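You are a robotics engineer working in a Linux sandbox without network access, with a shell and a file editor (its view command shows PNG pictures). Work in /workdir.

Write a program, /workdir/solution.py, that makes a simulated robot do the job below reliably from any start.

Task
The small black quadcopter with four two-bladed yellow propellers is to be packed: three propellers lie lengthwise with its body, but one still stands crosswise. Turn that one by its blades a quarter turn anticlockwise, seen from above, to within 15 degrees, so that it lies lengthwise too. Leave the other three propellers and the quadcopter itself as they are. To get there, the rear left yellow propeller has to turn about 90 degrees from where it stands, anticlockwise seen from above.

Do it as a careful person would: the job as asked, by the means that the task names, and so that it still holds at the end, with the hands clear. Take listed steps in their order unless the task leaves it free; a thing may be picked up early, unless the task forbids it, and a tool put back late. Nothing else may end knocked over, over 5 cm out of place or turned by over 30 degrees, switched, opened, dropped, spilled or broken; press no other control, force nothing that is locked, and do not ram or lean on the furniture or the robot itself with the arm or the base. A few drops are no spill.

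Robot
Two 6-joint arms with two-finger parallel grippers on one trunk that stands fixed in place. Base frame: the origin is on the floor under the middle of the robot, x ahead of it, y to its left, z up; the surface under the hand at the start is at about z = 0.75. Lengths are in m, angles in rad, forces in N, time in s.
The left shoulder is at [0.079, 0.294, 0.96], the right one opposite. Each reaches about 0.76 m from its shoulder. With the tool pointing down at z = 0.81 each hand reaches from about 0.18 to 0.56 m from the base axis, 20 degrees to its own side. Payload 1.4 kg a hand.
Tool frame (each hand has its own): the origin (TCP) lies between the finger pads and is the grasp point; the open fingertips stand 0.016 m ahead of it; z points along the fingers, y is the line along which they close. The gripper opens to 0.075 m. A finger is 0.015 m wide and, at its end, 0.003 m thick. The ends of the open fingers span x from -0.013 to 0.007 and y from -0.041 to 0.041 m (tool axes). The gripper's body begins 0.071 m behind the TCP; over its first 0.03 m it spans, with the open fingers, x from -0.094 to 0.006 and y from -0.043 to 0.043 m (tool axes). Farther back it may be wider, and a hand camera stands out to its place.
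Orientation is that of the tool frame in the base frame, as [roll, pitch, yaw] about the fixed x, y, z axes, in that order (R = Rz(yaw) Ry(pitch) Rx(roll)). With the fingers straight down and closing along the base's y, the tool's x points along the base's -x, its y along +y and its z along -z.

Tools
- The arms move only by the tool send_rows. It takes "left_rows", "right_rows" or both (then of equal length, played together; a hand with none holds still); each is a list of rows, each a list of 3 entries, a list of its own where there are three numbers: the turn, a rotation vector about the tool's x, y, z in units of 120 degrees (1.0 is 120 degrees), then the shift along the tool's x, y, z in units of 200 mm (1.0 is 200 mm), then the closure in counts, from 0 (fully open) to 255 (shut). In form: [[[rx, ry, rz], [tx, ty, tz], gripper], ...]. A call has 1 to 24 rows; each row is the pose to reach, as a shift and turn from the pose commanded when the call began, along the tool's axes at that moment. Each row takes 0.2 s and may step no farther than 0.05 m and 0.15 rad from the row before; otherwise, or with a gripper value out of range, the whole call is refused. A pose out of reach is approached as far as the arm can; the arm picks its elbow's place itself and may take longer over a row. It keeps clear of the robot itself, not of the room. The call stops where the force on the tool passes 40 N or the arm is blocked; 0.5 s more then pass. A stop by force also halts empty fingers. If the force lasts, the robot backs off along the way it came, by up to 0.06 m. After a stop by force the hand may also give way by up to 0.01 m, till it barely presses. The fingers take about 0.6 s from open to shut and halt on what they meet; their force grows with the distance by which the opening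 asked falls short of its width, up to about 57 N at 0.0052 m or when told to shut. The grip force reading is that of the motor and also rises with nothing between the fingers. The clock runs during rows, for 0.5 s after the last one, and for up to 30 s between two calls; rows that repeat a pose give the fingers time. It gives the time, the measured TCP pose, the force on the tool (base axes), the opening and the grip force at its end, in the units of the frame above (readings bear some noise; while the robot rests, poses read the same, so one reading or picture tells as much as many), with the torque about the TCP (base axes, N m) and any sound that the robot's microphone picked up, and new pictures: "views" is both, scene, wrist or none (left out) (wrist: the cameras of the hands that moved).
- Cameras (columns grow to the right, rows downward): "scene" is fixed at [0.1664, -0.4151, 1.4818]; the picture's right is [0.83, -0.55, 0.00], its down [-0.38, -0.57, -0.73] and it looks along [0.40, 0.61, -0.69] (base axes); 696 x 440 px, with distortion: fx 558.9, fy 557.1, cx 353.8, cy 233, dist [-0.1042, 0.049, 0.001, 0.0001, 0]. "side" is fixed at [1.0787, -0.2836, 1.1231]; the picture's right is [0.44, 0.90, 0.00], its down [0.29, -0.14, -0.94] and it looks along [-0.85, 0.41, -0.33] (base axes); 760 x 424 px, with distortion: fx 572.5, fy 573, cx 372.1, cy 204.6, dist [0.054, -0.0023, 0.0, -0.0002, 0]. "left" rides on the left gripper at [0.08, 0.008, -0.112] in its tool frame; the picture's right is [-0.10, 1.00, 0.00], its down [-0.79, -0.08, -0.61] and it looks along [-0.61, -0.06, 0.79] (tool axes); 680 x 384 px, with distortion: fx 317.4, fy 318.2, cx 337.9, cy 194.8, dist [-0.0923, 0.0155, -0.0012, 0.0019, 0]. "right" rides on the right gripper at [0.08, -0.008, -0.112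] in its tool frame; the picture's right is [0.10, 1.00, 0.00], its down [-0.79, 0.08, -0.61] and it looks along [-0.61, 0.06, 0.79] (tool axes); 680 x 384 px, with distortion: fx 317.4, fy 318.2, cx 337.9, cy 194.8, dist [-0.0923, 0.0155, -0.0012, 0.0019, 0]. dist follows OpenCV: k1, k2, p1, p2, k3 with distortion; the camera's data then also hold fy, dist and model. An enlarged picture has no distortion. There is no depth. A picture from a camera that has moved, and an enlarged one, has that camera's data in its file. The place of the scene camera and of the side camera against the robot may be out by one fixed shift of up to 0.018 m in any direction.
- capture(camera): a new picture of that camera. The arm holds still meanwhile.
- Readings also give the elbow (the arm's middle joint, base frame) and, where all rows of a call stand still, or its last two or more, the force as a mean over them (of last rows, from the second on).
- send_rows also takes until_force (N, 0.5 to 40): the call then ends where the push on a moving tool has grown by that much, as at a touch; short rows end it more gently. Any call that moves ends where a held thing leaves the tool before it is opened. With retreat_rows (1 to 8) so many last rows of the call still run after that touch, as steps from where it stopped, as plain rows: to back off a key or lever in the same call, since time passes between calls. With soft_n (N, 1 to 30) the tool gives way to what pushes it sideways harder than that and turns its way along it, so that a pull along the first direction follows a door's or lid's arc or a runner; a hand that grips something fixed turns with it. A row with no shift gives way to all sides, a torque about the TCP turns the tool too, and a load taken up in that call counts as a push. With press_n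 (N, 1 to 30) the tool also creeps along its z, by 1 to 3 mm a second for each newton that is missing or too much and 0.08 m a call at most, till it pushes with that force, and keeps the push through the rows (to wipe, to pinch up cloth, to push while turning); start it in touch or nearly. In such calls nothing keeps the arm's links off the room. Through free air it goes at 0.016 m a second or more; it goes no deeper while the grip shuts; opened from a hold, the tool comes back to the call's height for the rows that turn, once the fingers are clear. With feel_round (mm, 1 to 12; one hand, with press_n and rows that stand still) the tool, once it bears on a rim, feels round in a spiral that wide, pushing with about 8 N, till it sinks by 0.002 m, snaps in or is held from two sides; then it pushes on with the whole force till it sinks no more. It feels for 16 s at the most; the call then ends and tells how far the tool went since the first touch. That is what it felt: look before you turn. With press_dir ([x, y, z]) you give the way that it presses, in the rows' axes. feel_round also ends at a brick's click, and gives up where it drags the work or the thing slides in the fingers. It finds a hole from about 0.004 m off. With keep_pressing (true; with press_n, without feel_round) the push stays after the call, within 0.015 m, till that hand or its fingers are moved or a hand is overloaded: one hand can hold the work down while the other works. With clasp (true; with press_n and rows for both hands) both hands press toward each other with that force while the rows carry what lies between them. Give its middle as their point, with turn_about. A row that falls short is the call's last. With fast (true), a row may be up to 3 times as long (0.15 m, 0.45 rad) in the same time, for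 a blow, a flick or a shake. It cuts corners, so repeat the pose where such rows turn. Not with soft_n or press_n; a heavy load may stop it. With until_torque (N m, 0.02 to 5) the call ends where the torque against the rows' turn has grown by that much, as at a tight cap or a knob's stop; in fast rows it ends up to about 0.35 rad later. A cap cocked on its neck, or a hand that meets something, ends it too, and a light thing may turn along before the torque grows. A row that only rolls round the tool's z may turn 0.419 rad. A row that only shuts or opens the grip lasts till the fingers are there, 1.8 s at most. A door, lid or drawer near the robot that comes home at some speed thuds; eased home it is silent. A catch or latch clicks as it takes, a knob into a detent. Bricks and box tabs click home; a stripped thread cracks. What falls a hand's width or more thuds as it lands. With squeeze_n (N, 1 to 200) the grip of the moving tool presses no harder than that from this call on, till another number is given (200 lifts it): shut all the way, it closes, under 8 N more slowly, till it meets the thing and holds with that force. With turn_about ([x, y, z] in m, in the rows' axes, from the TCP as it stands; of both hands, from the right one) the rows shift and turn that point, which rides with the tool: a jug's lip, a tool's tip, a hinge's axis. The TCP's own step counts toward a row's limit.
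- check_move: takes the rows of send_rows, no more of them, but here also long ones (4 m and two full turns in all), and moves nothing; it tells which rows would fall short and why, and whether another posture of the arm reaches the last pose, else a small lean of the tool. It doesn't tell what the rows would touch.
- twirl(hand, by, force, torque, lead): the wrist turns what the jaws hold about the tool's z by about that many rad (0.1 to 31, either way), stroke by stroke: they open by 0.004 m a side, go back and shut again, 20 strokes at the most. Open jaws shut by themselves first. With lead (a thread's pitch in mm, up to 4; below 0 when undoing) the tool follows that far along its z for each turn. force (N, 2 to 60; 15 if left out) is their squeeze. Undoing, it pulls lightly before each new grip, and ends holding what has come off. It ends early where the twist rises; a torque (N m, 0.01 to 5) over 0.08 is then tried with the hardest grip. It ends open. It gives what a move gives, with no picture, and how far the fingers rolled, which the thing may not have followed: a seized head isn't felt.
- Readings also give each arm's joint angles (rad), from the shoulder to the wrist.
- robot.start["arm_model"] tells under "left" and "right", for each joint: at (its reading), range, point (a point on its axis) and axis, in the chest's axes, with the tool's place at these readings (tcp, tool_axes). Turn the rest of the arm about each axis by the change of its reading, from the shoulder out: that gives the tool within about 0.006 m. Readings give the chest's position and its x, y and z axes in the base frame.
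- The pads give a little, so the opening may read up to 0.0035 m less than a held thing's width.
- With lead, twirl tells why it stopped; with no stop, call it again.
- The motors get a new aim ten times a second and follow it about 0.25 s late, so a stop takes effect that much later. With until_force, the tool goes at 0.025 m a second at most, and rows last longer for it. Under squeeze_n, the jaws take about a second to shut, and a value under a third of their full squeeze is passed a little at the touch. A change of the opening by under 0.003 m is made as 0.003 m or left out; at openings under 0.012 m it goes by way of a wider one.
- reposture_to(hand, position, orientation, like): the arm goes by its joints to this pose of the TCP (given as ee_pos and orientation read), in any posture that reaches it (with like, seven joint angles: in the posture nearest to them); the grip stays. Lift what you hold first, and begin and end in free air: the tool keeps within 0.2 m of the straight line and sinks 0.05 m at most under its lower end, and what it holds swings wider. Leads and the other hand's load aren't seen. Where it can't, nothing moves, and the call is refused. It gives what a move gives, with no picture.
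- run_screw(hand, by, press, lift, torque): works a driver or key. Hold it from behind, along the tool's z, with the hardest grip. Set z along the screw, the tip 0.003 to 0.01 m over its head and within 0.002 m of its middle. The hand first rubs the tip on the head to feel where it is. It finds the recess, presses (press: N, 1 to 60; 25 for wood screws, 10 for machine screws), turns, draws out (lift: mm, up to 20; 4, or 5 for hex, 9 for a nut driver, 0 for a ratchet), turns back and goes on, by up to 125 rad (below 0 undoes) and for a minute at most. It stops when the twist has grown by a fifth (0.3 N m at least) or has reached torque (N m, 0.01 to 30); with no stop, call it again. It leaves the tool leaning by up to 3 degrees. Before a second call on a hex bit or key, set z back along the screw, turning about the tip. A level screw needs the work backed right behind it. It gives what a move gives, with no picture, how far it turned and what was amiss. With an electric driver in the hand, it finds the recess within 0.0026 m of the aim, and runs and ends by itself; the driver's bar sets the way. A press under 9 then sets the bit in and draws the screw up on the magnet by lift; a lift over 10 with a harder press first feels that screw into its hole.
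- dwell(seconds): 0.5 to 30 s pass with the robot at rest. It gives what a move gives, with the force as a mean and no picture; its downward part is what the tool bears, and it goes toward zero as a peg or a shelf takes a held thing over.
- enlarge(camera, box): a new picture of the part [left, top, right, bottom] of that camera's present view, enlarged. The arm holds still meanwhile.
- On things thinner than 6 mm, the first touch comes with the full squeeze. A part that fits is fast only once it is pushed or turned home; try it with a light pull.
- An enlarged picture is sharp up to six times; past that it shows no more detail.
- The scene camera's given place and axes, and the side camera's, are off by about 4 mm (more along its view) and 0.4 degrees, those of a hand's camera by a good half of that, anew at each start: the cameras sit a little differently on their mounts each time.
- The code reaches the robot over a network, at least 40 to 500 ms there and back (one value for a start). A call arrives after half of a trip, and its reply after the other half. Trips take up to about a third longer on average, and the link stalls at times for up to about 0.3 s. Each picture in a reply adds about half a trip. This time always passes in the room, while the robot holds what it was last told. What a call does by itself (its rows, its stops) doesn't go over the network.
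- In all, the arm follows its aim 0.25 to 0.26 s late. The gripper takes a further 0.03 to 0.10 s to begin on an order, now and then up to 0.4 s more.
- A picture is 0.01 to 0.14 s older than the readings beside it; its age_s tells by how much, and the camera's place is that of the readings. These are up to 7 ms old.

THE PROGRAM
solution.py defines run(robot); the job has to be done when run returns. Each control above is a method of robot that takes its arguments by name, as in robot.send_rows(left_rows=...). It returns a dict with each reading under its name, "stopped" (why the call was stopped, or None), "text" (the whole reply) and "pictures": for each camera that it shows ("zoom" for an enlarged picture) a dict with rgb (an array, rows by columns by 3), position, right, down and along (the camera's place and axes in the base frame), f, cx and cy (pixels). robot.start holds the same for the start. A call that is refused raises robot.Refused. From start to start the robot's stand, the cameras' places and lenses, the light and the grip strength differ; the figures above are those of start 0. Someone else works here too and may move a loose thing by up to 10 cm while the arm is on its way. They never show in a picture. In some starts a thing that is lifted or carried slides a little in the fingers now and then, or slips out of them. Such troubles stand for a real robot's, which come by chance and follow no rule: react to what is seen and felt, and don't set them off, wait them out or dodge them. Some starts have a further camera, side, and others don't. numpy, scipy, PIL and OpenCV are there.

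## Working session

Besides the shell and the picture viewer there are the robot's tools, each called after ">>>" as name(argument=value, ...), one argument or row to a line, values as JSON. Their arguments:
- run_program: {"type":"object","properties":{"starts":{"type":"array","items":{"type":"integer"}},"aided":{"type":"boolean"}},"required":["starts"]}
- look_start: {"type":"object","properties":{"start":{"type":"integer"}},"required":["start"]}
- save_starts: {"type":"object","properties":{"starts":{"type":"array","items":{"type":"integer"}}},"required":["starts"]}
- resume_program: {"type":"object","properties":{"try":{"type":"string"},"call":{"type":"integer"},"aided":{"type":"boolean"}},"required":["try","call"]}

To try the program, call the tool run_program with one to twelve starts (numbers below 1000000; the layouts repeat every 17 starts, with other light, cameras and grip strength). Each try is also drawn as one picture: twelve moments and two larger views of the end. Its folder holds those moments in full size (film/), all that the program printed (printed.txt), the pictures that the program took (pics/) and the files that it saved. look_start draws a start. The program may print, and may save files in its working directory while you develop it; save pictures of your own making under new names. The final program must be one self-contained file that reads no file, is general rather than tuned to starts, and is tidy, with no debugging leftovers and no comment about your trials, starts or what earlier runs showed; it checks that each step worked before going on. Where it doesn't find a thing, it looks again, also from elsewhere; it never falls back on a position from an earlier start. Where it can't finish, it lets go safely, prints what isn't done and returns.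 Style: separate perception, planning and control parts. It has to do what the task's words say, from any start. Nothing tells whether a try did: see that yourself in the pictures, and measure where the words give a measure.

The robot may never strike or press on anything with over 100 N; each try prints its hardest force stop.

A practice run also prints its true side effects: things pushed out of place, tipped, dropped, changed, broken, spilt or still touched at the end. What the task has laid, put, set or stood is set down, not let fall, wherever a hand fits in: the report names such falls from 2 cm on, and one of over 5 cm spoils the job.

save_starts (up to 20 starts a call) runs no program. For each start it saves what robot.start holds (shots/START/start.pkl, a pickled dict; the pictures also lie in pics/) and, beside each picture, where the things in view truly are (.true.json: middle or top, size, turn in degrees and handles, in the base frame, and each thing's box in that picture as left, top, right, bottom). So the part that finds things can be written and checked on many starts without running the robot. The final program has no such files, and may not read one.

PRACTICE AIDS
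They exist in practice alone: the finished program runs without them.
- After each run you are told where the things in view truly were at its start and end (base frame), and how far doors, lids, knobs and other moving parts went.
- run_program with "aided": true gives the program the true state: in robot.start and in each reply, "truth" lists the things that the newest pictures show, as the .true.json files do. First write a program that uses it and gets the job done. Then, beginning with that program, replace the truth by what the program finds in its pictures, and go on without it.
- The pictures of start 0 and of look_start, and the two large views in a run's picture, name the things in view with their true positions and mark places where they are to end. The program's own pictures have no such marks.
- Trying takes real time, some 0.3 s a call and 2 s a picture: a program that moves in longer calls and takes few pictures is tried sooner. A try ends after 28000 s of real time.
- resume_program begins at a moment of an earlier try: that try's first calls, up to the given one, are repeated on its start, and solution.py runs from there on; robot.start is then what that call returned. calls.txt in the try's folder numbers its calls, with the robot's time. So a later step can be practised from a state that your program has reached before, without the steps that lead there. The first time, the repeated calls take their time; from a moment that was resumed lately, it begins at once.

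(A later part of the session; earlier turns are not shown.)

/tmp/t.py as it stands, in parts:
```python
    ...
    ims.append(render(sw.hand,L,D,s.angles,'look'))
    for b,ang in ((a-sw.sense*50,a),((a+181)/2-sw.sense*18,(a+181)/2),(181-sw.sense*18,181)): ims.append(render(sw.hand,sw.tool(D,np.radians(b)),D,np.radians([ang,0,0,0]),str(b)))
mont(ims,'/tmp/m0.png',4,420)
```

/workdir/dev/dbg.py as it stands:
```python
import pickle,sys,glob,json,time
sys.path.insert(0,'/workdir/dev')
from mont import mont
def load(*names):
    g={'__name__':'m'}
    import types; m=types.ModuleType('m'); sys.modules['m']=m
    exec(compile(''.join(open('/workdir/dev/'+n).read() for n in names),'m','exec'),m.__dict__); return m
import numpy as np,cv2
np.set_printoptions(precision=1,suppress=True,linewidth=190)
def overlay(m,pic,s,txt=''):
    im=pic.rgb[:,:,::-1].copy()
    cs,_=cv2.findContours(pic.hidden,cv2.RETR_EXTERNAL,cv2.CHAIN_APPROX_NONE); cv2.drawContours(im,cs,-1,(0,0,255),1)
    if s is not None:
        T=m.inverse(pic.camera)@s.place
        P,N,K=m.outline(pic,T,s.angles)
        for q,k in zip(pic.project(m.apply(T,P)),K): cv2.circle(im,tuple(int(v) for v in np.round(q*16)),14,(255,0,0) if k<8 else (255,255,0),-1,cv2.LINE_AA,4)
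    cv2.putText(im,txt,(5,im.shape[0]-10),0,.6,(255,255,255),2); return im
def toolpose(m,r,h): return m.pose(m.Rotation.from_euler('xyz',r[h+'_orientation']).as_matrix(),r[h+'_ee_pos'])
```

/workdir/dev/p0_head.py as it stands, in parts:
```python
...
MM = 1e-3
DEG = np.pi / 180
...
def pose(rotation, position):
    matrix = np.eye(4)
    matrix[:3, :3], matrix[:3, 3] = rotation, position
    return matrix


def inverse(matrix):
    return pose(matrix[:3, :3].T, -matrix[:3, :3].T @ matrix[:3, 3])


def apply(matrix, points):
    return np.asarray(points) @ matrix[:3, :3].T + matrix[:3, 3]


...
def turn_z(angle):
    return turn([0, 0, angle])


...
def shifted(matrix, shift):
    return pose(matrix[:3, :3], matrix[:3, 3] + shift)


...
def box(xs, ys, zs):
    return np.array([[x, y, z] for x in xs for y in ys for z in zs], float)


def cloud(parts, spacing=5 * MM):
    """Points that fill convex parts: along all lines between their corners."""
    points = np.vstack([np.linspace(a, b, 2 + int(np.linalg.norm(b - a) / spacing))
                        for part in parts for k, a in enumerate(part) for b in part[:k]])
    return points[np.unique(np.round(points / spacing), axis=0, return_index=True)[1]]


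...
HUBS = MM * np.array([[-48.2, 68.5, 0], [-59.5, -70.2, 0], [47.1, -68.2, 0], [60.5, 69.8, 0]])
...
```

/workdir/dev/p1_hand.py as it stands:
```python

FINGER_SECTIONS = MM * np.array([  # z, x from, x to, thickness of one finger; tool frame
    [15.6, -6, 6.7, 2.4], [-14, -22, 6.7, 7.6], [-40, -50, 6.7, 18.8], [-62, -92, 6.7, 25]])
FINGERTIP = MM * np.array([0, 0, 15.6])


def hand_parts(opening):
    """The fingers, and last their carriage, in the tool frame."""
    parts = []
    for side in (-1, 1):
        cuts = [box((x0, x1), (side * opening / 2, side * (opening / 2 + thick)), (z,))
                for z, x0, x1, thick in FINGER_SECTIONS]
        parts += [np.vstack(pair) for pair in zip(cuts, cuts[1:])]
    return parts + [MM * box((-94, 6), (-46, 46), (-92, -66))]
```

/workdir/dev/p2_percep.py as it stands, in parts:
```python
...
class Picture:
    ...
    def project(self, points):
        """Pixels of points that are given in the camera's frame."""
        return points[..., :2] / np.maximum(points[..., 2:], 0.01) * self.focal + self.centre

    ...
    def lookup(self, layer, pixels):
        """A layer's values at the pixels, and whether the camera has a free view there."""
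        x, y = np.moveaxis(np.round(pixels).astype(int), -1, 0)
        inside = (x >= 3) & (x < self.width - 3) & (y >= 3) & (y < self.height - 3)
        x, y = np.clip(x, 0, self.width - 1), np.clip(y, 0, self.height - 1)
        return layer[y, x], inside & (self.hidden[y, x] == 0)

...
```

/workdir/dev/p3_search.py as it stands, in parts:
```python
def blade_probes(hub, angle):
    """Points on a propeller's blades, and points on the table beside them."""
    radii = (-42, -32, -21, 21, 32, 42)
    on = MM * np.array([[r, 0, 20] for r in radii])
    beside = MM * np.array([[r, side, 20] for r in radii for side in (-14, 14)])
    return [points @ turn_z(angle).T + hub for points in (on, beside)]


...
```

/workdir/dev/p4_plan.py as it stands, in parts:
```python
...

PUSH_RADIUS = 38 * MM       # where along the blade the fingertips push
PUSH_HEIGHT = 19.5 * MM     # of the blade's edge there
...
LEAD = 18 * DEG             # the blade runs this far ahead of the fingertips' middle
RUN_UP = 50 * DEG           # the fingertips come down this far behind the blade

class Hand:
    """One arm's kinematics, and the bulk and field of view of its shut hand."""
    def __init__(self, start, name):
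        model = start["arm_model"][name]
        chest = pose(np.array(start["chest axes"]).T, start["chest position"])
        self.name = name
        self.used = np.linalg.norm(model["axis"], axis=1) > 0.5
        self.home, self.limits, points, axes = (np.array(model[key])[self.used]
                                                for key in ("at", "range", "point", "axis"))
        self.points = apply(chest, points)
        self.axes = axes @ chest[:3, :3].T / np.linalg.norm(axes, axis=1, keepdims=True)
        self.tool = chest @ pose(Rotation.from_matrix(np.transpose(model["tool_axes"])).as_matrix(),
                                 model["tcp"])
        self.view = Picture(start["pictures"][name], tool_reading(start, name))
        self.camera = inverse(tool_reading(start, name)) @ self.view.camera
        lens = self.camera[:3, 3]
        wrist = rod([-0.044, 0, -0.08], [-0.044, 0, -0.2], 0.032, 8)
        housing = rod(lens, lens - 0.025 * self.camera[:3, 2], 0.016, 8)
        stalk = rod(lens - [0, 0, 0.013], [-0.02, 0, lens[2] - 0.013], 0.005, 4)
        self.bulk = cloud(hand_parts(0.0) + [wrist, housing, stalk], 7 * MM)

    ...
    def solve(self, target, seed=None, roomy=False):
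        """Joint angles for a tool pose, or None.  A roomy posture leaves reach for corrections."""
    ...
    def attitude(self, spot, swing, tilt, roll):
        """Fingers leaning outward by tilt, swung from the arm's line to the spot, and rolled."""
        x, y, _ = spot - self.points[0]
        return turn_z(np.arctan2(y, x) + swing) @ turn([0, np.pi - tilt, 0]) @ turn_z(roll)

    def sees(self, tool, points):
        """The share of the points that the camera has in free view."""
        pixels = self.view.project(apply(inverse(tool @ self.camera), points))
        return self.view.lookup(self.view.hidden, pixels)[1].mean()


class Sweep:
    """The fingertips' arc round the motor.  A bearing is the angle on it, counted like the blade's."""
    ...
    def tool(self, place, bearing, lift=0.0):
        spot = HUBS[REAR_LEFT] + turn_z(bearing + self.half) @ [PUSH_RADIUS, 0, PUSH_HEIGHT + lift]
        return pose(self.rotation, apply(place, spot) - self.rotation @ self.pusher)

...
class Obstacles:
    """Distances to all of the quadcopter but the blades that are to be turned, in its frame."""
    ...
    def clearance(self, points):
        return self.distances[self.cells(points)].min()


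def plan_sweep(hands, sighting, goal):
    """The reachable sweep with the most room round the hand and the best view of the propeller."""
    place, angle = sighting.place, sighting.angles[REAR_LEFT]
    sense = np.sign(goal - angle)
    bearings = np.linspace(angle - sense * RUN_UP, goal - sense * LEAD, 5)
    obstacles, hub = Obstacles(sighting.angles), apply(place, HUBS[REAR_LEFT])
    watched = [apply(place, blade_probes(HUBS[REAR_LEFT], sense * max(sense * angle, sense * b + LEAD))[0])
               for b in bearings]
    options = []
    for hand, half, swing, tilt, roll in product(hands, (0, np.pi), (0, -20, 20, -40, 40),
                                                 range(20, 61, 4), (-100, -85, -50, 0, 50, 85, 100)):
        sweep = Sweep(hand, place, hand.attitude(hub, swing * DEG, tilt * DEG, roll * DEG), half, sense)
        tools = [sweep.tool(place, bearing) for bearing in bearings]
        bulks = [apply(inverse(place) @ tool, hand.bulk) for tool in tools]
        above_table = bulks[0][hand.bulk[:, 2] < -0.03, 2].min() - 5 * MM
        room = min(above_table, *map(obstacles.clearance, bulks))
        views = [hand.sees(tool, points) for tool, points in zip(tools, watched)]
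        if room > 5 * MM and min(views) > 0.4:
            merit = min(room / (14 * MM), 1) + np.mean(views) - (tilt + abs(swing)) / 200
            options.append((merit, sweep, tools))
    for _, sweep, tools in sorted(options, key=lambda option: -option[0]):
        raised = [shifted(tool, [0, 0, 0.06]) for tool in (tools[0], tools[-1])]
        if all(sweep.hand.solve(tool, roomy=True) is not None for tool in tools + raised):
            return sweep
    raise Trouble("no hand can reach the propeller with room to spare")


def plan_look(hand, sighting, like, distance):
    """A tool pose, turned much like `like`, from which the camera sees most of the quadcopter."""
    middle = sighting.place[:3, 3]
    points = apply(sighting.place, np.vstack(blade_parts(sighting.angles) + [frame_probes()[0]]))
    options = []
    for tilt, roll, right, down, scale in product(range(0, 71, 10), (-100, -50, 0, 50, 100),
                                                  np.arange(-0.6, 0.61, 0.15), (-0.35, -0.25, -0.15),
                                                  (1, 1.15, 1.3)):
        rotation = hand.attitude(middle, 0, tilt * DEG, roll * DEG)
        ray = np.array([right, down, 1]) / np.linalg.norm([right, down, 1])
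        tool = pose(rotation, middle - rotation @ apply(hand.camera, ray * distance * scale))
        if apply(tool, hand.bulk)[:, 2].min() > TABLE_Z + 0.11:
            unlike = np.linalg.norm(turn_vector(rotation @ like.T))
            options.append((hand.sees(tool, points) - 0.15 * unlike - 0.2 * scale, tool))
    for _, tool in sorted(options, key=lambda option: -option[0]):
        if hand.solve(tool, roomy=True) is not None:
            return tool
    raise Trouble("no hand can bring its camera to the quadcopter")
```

View /tmp/m0.png

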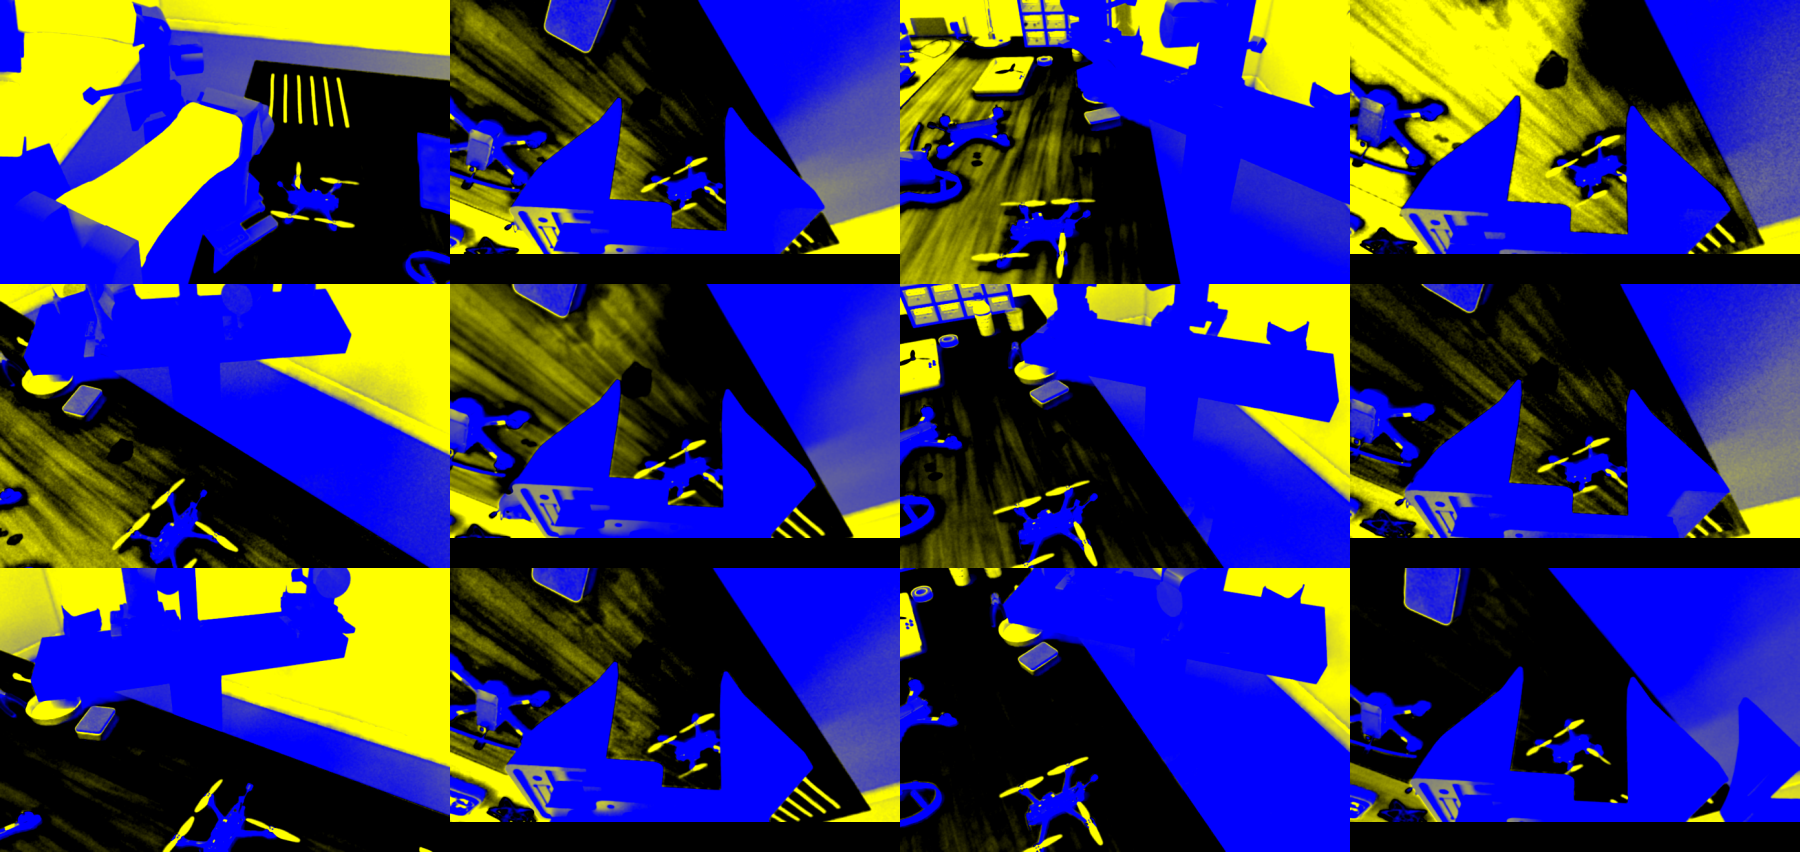

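```bash
cd /workdir; cat > /tmp/t2.py <<'EOF'
exec(open('/workdir/dev/dbg.py').read())
m=load('p0_head.py','p1_hand.py','p2_percep.py','p3_search.py','p4_plan.py')
st=pickle.load(open('shots/0/start.pkl','rb')); H=[m.Hand(st,h) for h in('left','right')]; h=H[0]
D=m.pose(m.turn_z(-np.pi/4),[.6788,-.0405,.75]); O=m.Obstacles(np.radians([93,0,0,0])); hub=m.apply(D,m.HUBS[0]); DEG=m.DEG
for roll in (-100,-85):
  for tilt in (44,48,52,56,60):
    sw=m.Sweep(h,D,h.attitude(hub,0,tilt*DEG,roll*DEG),0,1); bs=np.radians(np.linspace(43,163,5))
    T=[sw.tool(D,b) for b in bs]; B=[m.apply(m.inverse(D)@t,h.bulk) for t in T]
    print(roll,tilt,'low',B[0][:,2].min()*1000,B[0][h.bulk[:,2]<-.03,2].min()*1000,np.array([O.clearance(b) for b in B])*1000,[round(h.sees(t,m.apply(D,m.blade_probes(m.HUBS[0],max(93*DEG,b+18*DEG))[0])),1) for t,b in zip(T,bs)])
    for t in (T[0],m.shifted(T[0],[0,0,.06])):
        q=h.solve(t); print('    ',None if q is None else np.round(q*100), h.solve(t,roomy=True) is not None)
EOF
python /tmp/t2.py | sed 's/np.float64//g'
```

```text
-100 44 low 12.088767234445397 27.936989083241674 [ 7.9 14.6 14.6 12.7 15. ] [(0.5), (0.7), (0.3), (0.5), (0.7)]
     None False
     None False
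-100 48 low 12.269460581569547 21.029731905168745 [ 5.6 13.5 16.8 12.7 15. ] [(0.5), (0.7), (0.3), (0.5), (0.7)]
     [ 29. 162.  26.  42. 150. 168.] False
     [ 29. 148.  31.  51. 150. 168.] False
-100 52 low 12.436661395125427 14.066303032218416 [ 3.5 12.7 16.8 12.7 15. ] [(0.5), (0.5), (0.2), (0.3), (0.7)]
     [ 29. 148.  61.  14. 150. 169.] True
     [ 29. 134.  65.  24. 150. 169.] True
-100 56 low 7.080627589898304 7.080627589898304 [ 2.5 12.5 16.2 11.5 12.7] [(0.5), (0.5), (0.2), (0.3), (0.7)]
     [ 29. 145.  74.  -2. 149. 169.] True
     [ 29. 130.  80.   7. 149. 169.] True
-100 60 low 0.10673908676586685 0.10673908676586685 [ 0.  10.3 14.8 13.7 12.7] [(0.5), (0.5), (0.2), (0.3), (0.7)]
     [ 29. 144.  82. -16. 149. 170.] True
     [ 29. 129.  89.  -8. 149. 170.] True
-85 44 low 11.07002076617723 34.98387543878217 [ 7.9 15.2 17.  14.1 17.5] [(0.5), (0.5), (0.2), (0.7), (0.7)]
     None False
     None False
-85 48 low 11.179606635281376 31.77142363910246 [ 5.6 14.6 16.  12.5 17.5] [(0.5), (0.3), (0.3), (0.5), (0.7)]
     None False
     None False
-85 52 low 11.281009629691871 25.45650358004653 [ 3.5 12.2 15.4 12.7 15. ] [(0.5), (0.3), (0.3), (0.5), (0.7)]
     [ 29. 155.  43.  25. 150. 143.] False
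     [ 29. 142.  47.  35. 150. 143.] False
-85 56 low 11.37373572421302 19.063845039490744 [ 2.5  9.4 15.4 11.5 15.2] [(0.5), (0.5), (0.3), (0.5), (0.7)]
     [ 29. 148.  64.   5. 149. 143.] True
     [ 29. 134.  69.  14. 149. 143.] True
-85 60 low 11.457333166632948 12.624592407256829 [ 0.   7.5 15.2 11.5 12.7] [(0.5), (0.5), (0.3), (0.5), (0.7)]
     [ 29. 146.  75. -11. 149. 144.] True
     [ 29. 131.  81.  -2. 149. 144.] True
```

```bash
cd /workdir; python -c "
import json,glob
for t in json.load(open(sorted(glob.glob('shots/0/**/*scene.true.json',recursive=True))[0])):
    print(str(t)[:420])
" | head -20; cat runs/004_start0/calls.txt | head -8
```

```text
time_s
things
1 1.4 s reposture_to
2 7.4 s send_rows
3 9.4 s send_rows
4 9.6 s enlarge
5 11.0 s send_rows
6 11.2 s enlarge
7 12.6 s send_rows
8 12.8 s enlarge
```

```bash
cd /workdir; python -c "
import json,glob
for t in json.load(open(sorted(glob.glob('shots/0/**/*scene.true.json',recursive=True))[0]))['things']:
    print(str(t)[:420])
" | head -20
python - <<'EOF'
s=open('/workdir/dev/p0_head.py').read()
s=s.replace('''    return points[np.unique(np.round(points / spacing), axis=0, return_index=True)[1]]''','''    thinned = points[np.unique(np.round(points / spacing), axis=0, return_index=True)[1]]
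    return np.vstack([thinned, *parts])''')
open('/workdir/dev/p0_head.py','w').write(s)
s=open('/workdir/dev/p1_hand.py').read()
s=s.replace("box((-94, 6), (-46, 46), (-92, -66))","box((-94, 6), (-44, 44), (-100, -69))")
open('/workdir/dev/p1_hand.py','w').write(s)
s=open('/workdir/dev/p4_plan.py').read()
s=s.replace("PUSH_RADIUS = 38","PUSH_RADIUS = 40").replace("RUN_UP = 50","RUN_UP = 38").replace("range(20, 61, 4), (-100, -85, -50, 0, 50, 85, 100)","range(20, 63, 3), (-105, -92, -75, 0, 75, 92, 105)").replace("room > 5 * MM and min(views) > 0.4","room > 4 * MM and min(views) > 0.15")
open('/workdir/dev/p4_plan.py','w').write(s)
EOF
python /tmp/t.py
```

```text
{'name': 'rear left yellow propeller', 'centre': [0.694, 0.043, 0.767], 'moves': 'turns', 'axis': [0.0, 0.0, 1.0], 'pivot': [0.693, 0.042, 0.761], 'now': 0.0, 'shut_open': [0.0, 360.0], 'box': [454, 252, 466, 291]}
{'name': 'sponge', 'centre': [0.29, -0.262, 0.766], 'corners': [[0.237, -0.27, 0.753], [0.318, -0.308, 0.753], [0.343, -0.253, 0.767], [0.262, -0.216, 0.779]], 'top_z': 0.782}
{'name': 'cleaning dish', 'centre': [0.184, -0.368, 0.763], 'size': [0.136, 0.133, 0.026], 'yaw': 135.0, 'tilt': 0, 'foot_top_z': [0.75, 0.776]}
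{'name': 'rear right yellow propeller', 'centre': [0.587, -0.048, 0.767], 'moves': 'turns', 'axis': [0.0, 0.0, 1.0], 'pivot': [0.587, -0.048, 0.761], 'now': 31.0, 'shut_open': [0.0, 360.0], 'box': [419, 326, 477, 343]}
{'name': 'front right bare motor', 'centre': [0.55, -0.386, 0.771], 'moves': 'turns', 'axis': [0.0, 0.0, 1.0], 'pivot': [0.55, -0.386, 0.766], 'now': -0.0, 'shut_open': [0.0, 360.0]}
{'name': 'front right yellow propeller', 'centre': [0.664, -0.122, 0.767], 'moves': 'turns', 'axis': [0.0, 0.0, 1.0], 'pivot': [0.664, -0.122, 0.761], 'now': 357.0, 'shut_open': [0.0, 360.0], 'box': [485, 336, 545, 352]}
{'name': 'small quadcopter', 'centre': [0.668, -0.03, 0.78], 'size': [0.173, 0.166, 0.06], 'yaw': 135.0, 'tilt': 0, 'foot_top_z': [0.75, 0.81], 'box': [427, 276, 525, 357]}
1736
(0.6788, -0.0405) 93 left hd -22 tilt 56 roll -75 half 0 pusher [-1.5  0.   3.7] look left hd -29 tilt 60 roll -50 [-111.3  -32.5  134.2] 3.2 0.2 s
(0.6078, -0.0405) 93 left hd -25 tilt 44 roll -0 half 0 pusher [-1.5  0.   8.2] look left hd -32 tilt 30 roll 0 [-74.9  48.3 132.8] 2.0 0.2 s
(0.6435, -0.076) 93 left hd -26 tilt 44 roll -105 half 0 pusher [-1.5  0.   5.4] look left hd -33 tilt 70 roll -100 [-78.6   4.5 151.8] 2.5 0.2 s
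(0.6788, -0.0405) 200 left hd -42 tilt 38 roll -105 half 0 pusher [-1.5  0.   5.9] look left hd -29 tilt 70 roll -100 [-78.7  -0.9 151.8] 2.5 0.2 s
(0.6078, -0.0405) 200 left hd -25 tilt 32 roll -105 half 3.141592653589793 pusher [-1.5  0.   6.2] look left hd -32 tilt 70 roll -100 [-78.7   3.3 151.8] 1.8 0.2 s
```

View /tmp/m0.png

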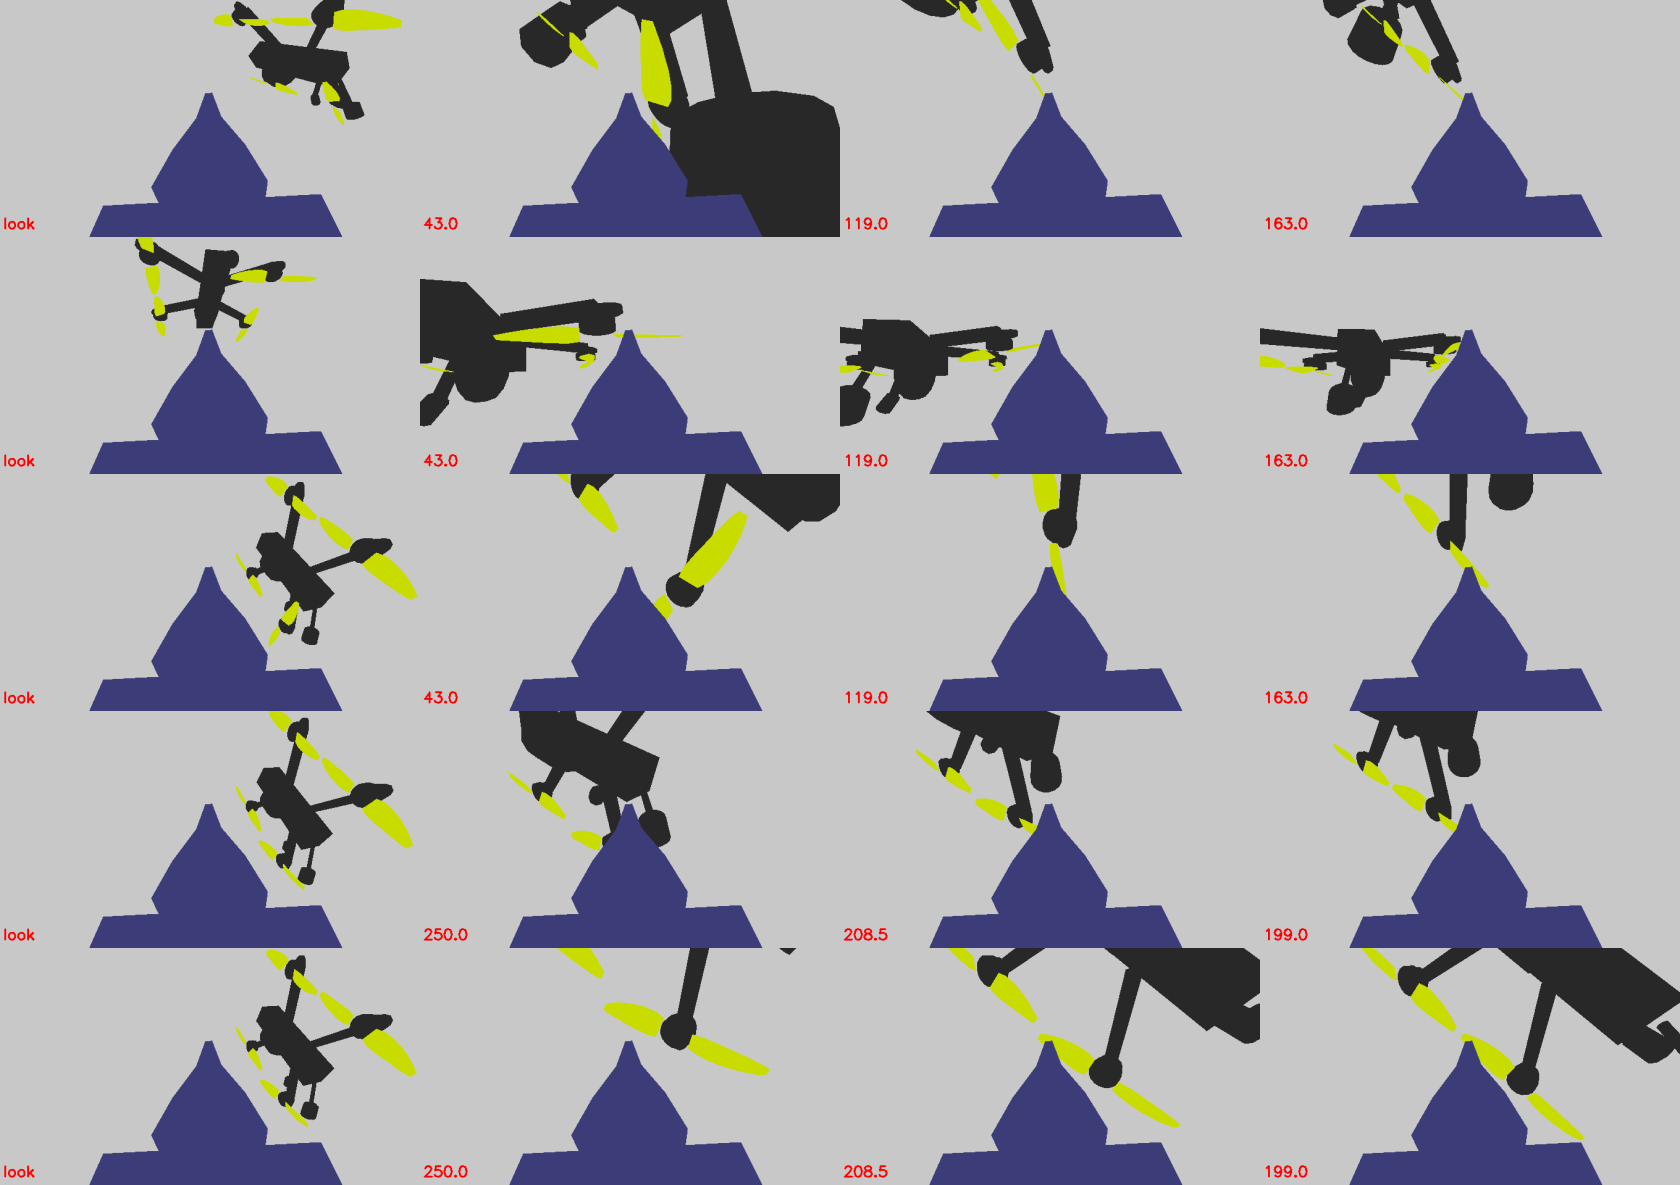

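```bash
cd /workdir; python - <<'EOF'
s=open('/workdir/dev/p4_plan.py').read()
s=s.replace('''        """The share of the points that the camera has in free view."""
        pixels = self.view.project(apply(inverse(tool @ self.camera), points))
        return self.view.lookup(self.view.hidden, pixels)[1].mean()
''','''        """The share of the points that the camera has in free view, and how steeply it sees them."""
        camera = tool @ self.camera
        _, free = self.view.lookup(self.view.hidden, self.view.project(apply(inverse(camera), points)))
        ray = camera[:3, 3] - points.mean(0)
        return free.mean(), ray[2] / np.linalg.norm(ray)
''')
s=s.replace('''        views = [hand.sees(tool, points) for tool, points in zip(tools, watched)]
        if room > 4 * MM and min(views) > 0.15:
            merit = min(room / (14 * MM), 1) + np.mean(views) - (tilt + abs(swing)) / 200
''','''        shares, steepness = np.transpose([hand.sees(*view) for view in zip(tools, watched)])
        if room > 4 * MM and shares.min() > 0.15 and steepness.min() > 0.5:
            merit = min(room / (12 * MM), 1) + shares.mean() - (tilt + abs(swing)) / 100
''')
s=s.replace('''            options.append((hand.sees(tool, points) - 0.15 * unlike - 0.2 * scale, tool))''','''            share, steepness = hand.sees(tool, points)
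            options.append((share + 0.5 * steepness - 0.3 * unlike - 0.2 * scale, tool))''')
s=s.replace("0.016, 8)\n        stalk","0.022, 8)\n        stalk").replace("(-105, -92, -75, 0, 75, 92, 105)","(-105, -95, -75, -40, 40, 75, 95, 105)")
open('/workdir/dev/p4_plan.py','w').write(s)
EOF
sed -i 's/a-sw.sense\*50/a-sw.sense*38/' /tmp/t.py; python /tmp/t.py
```

```text
1798
(0.6788, -0.0405) 93 left hd -22 tilt 53 roll -105 half 0 pusher [-1.5  0.   4.1] look left hd -29 tilt 50 roll -100 [-29.6 -27.9 166.1] 2.8 0.2 s
(0.6078, -0.0405) 93 left hd -25 tilt 32 roll -105 half 0 pusher [-1.5  0.   6.2] look left hd -32 tilt 40 roll -100 [ -6.4 -41.7 165.7] 2.1 0.2 s
(0.6435, -0.076) 93 left hd -26 tilt 44 roll -105 half 0 pusher [-1.5  0.   5.4] look left hd -33 tilt 50 roll -100 [-31.5 -25.8 166.1] 2.5 0.2 s
(0.6788, -0.0405) 200 left hd -42 tilt 38 roll -105 half 0 pusher [-1.5  0.   5.9] look left hd -29 tilt 50 roll -100 [-29.6 -27.9 166.1] 3.3 0.2 s
(0.6078, -0.0405) 200 left hd -25 tilt 32 roll -105 half 3.141592653589793 pusher [-1.5  0.   6.2] look left hd -32 tilt 40 roll -100 [ -6.4 -41.7 165.7] 2.2 0.2 s
```

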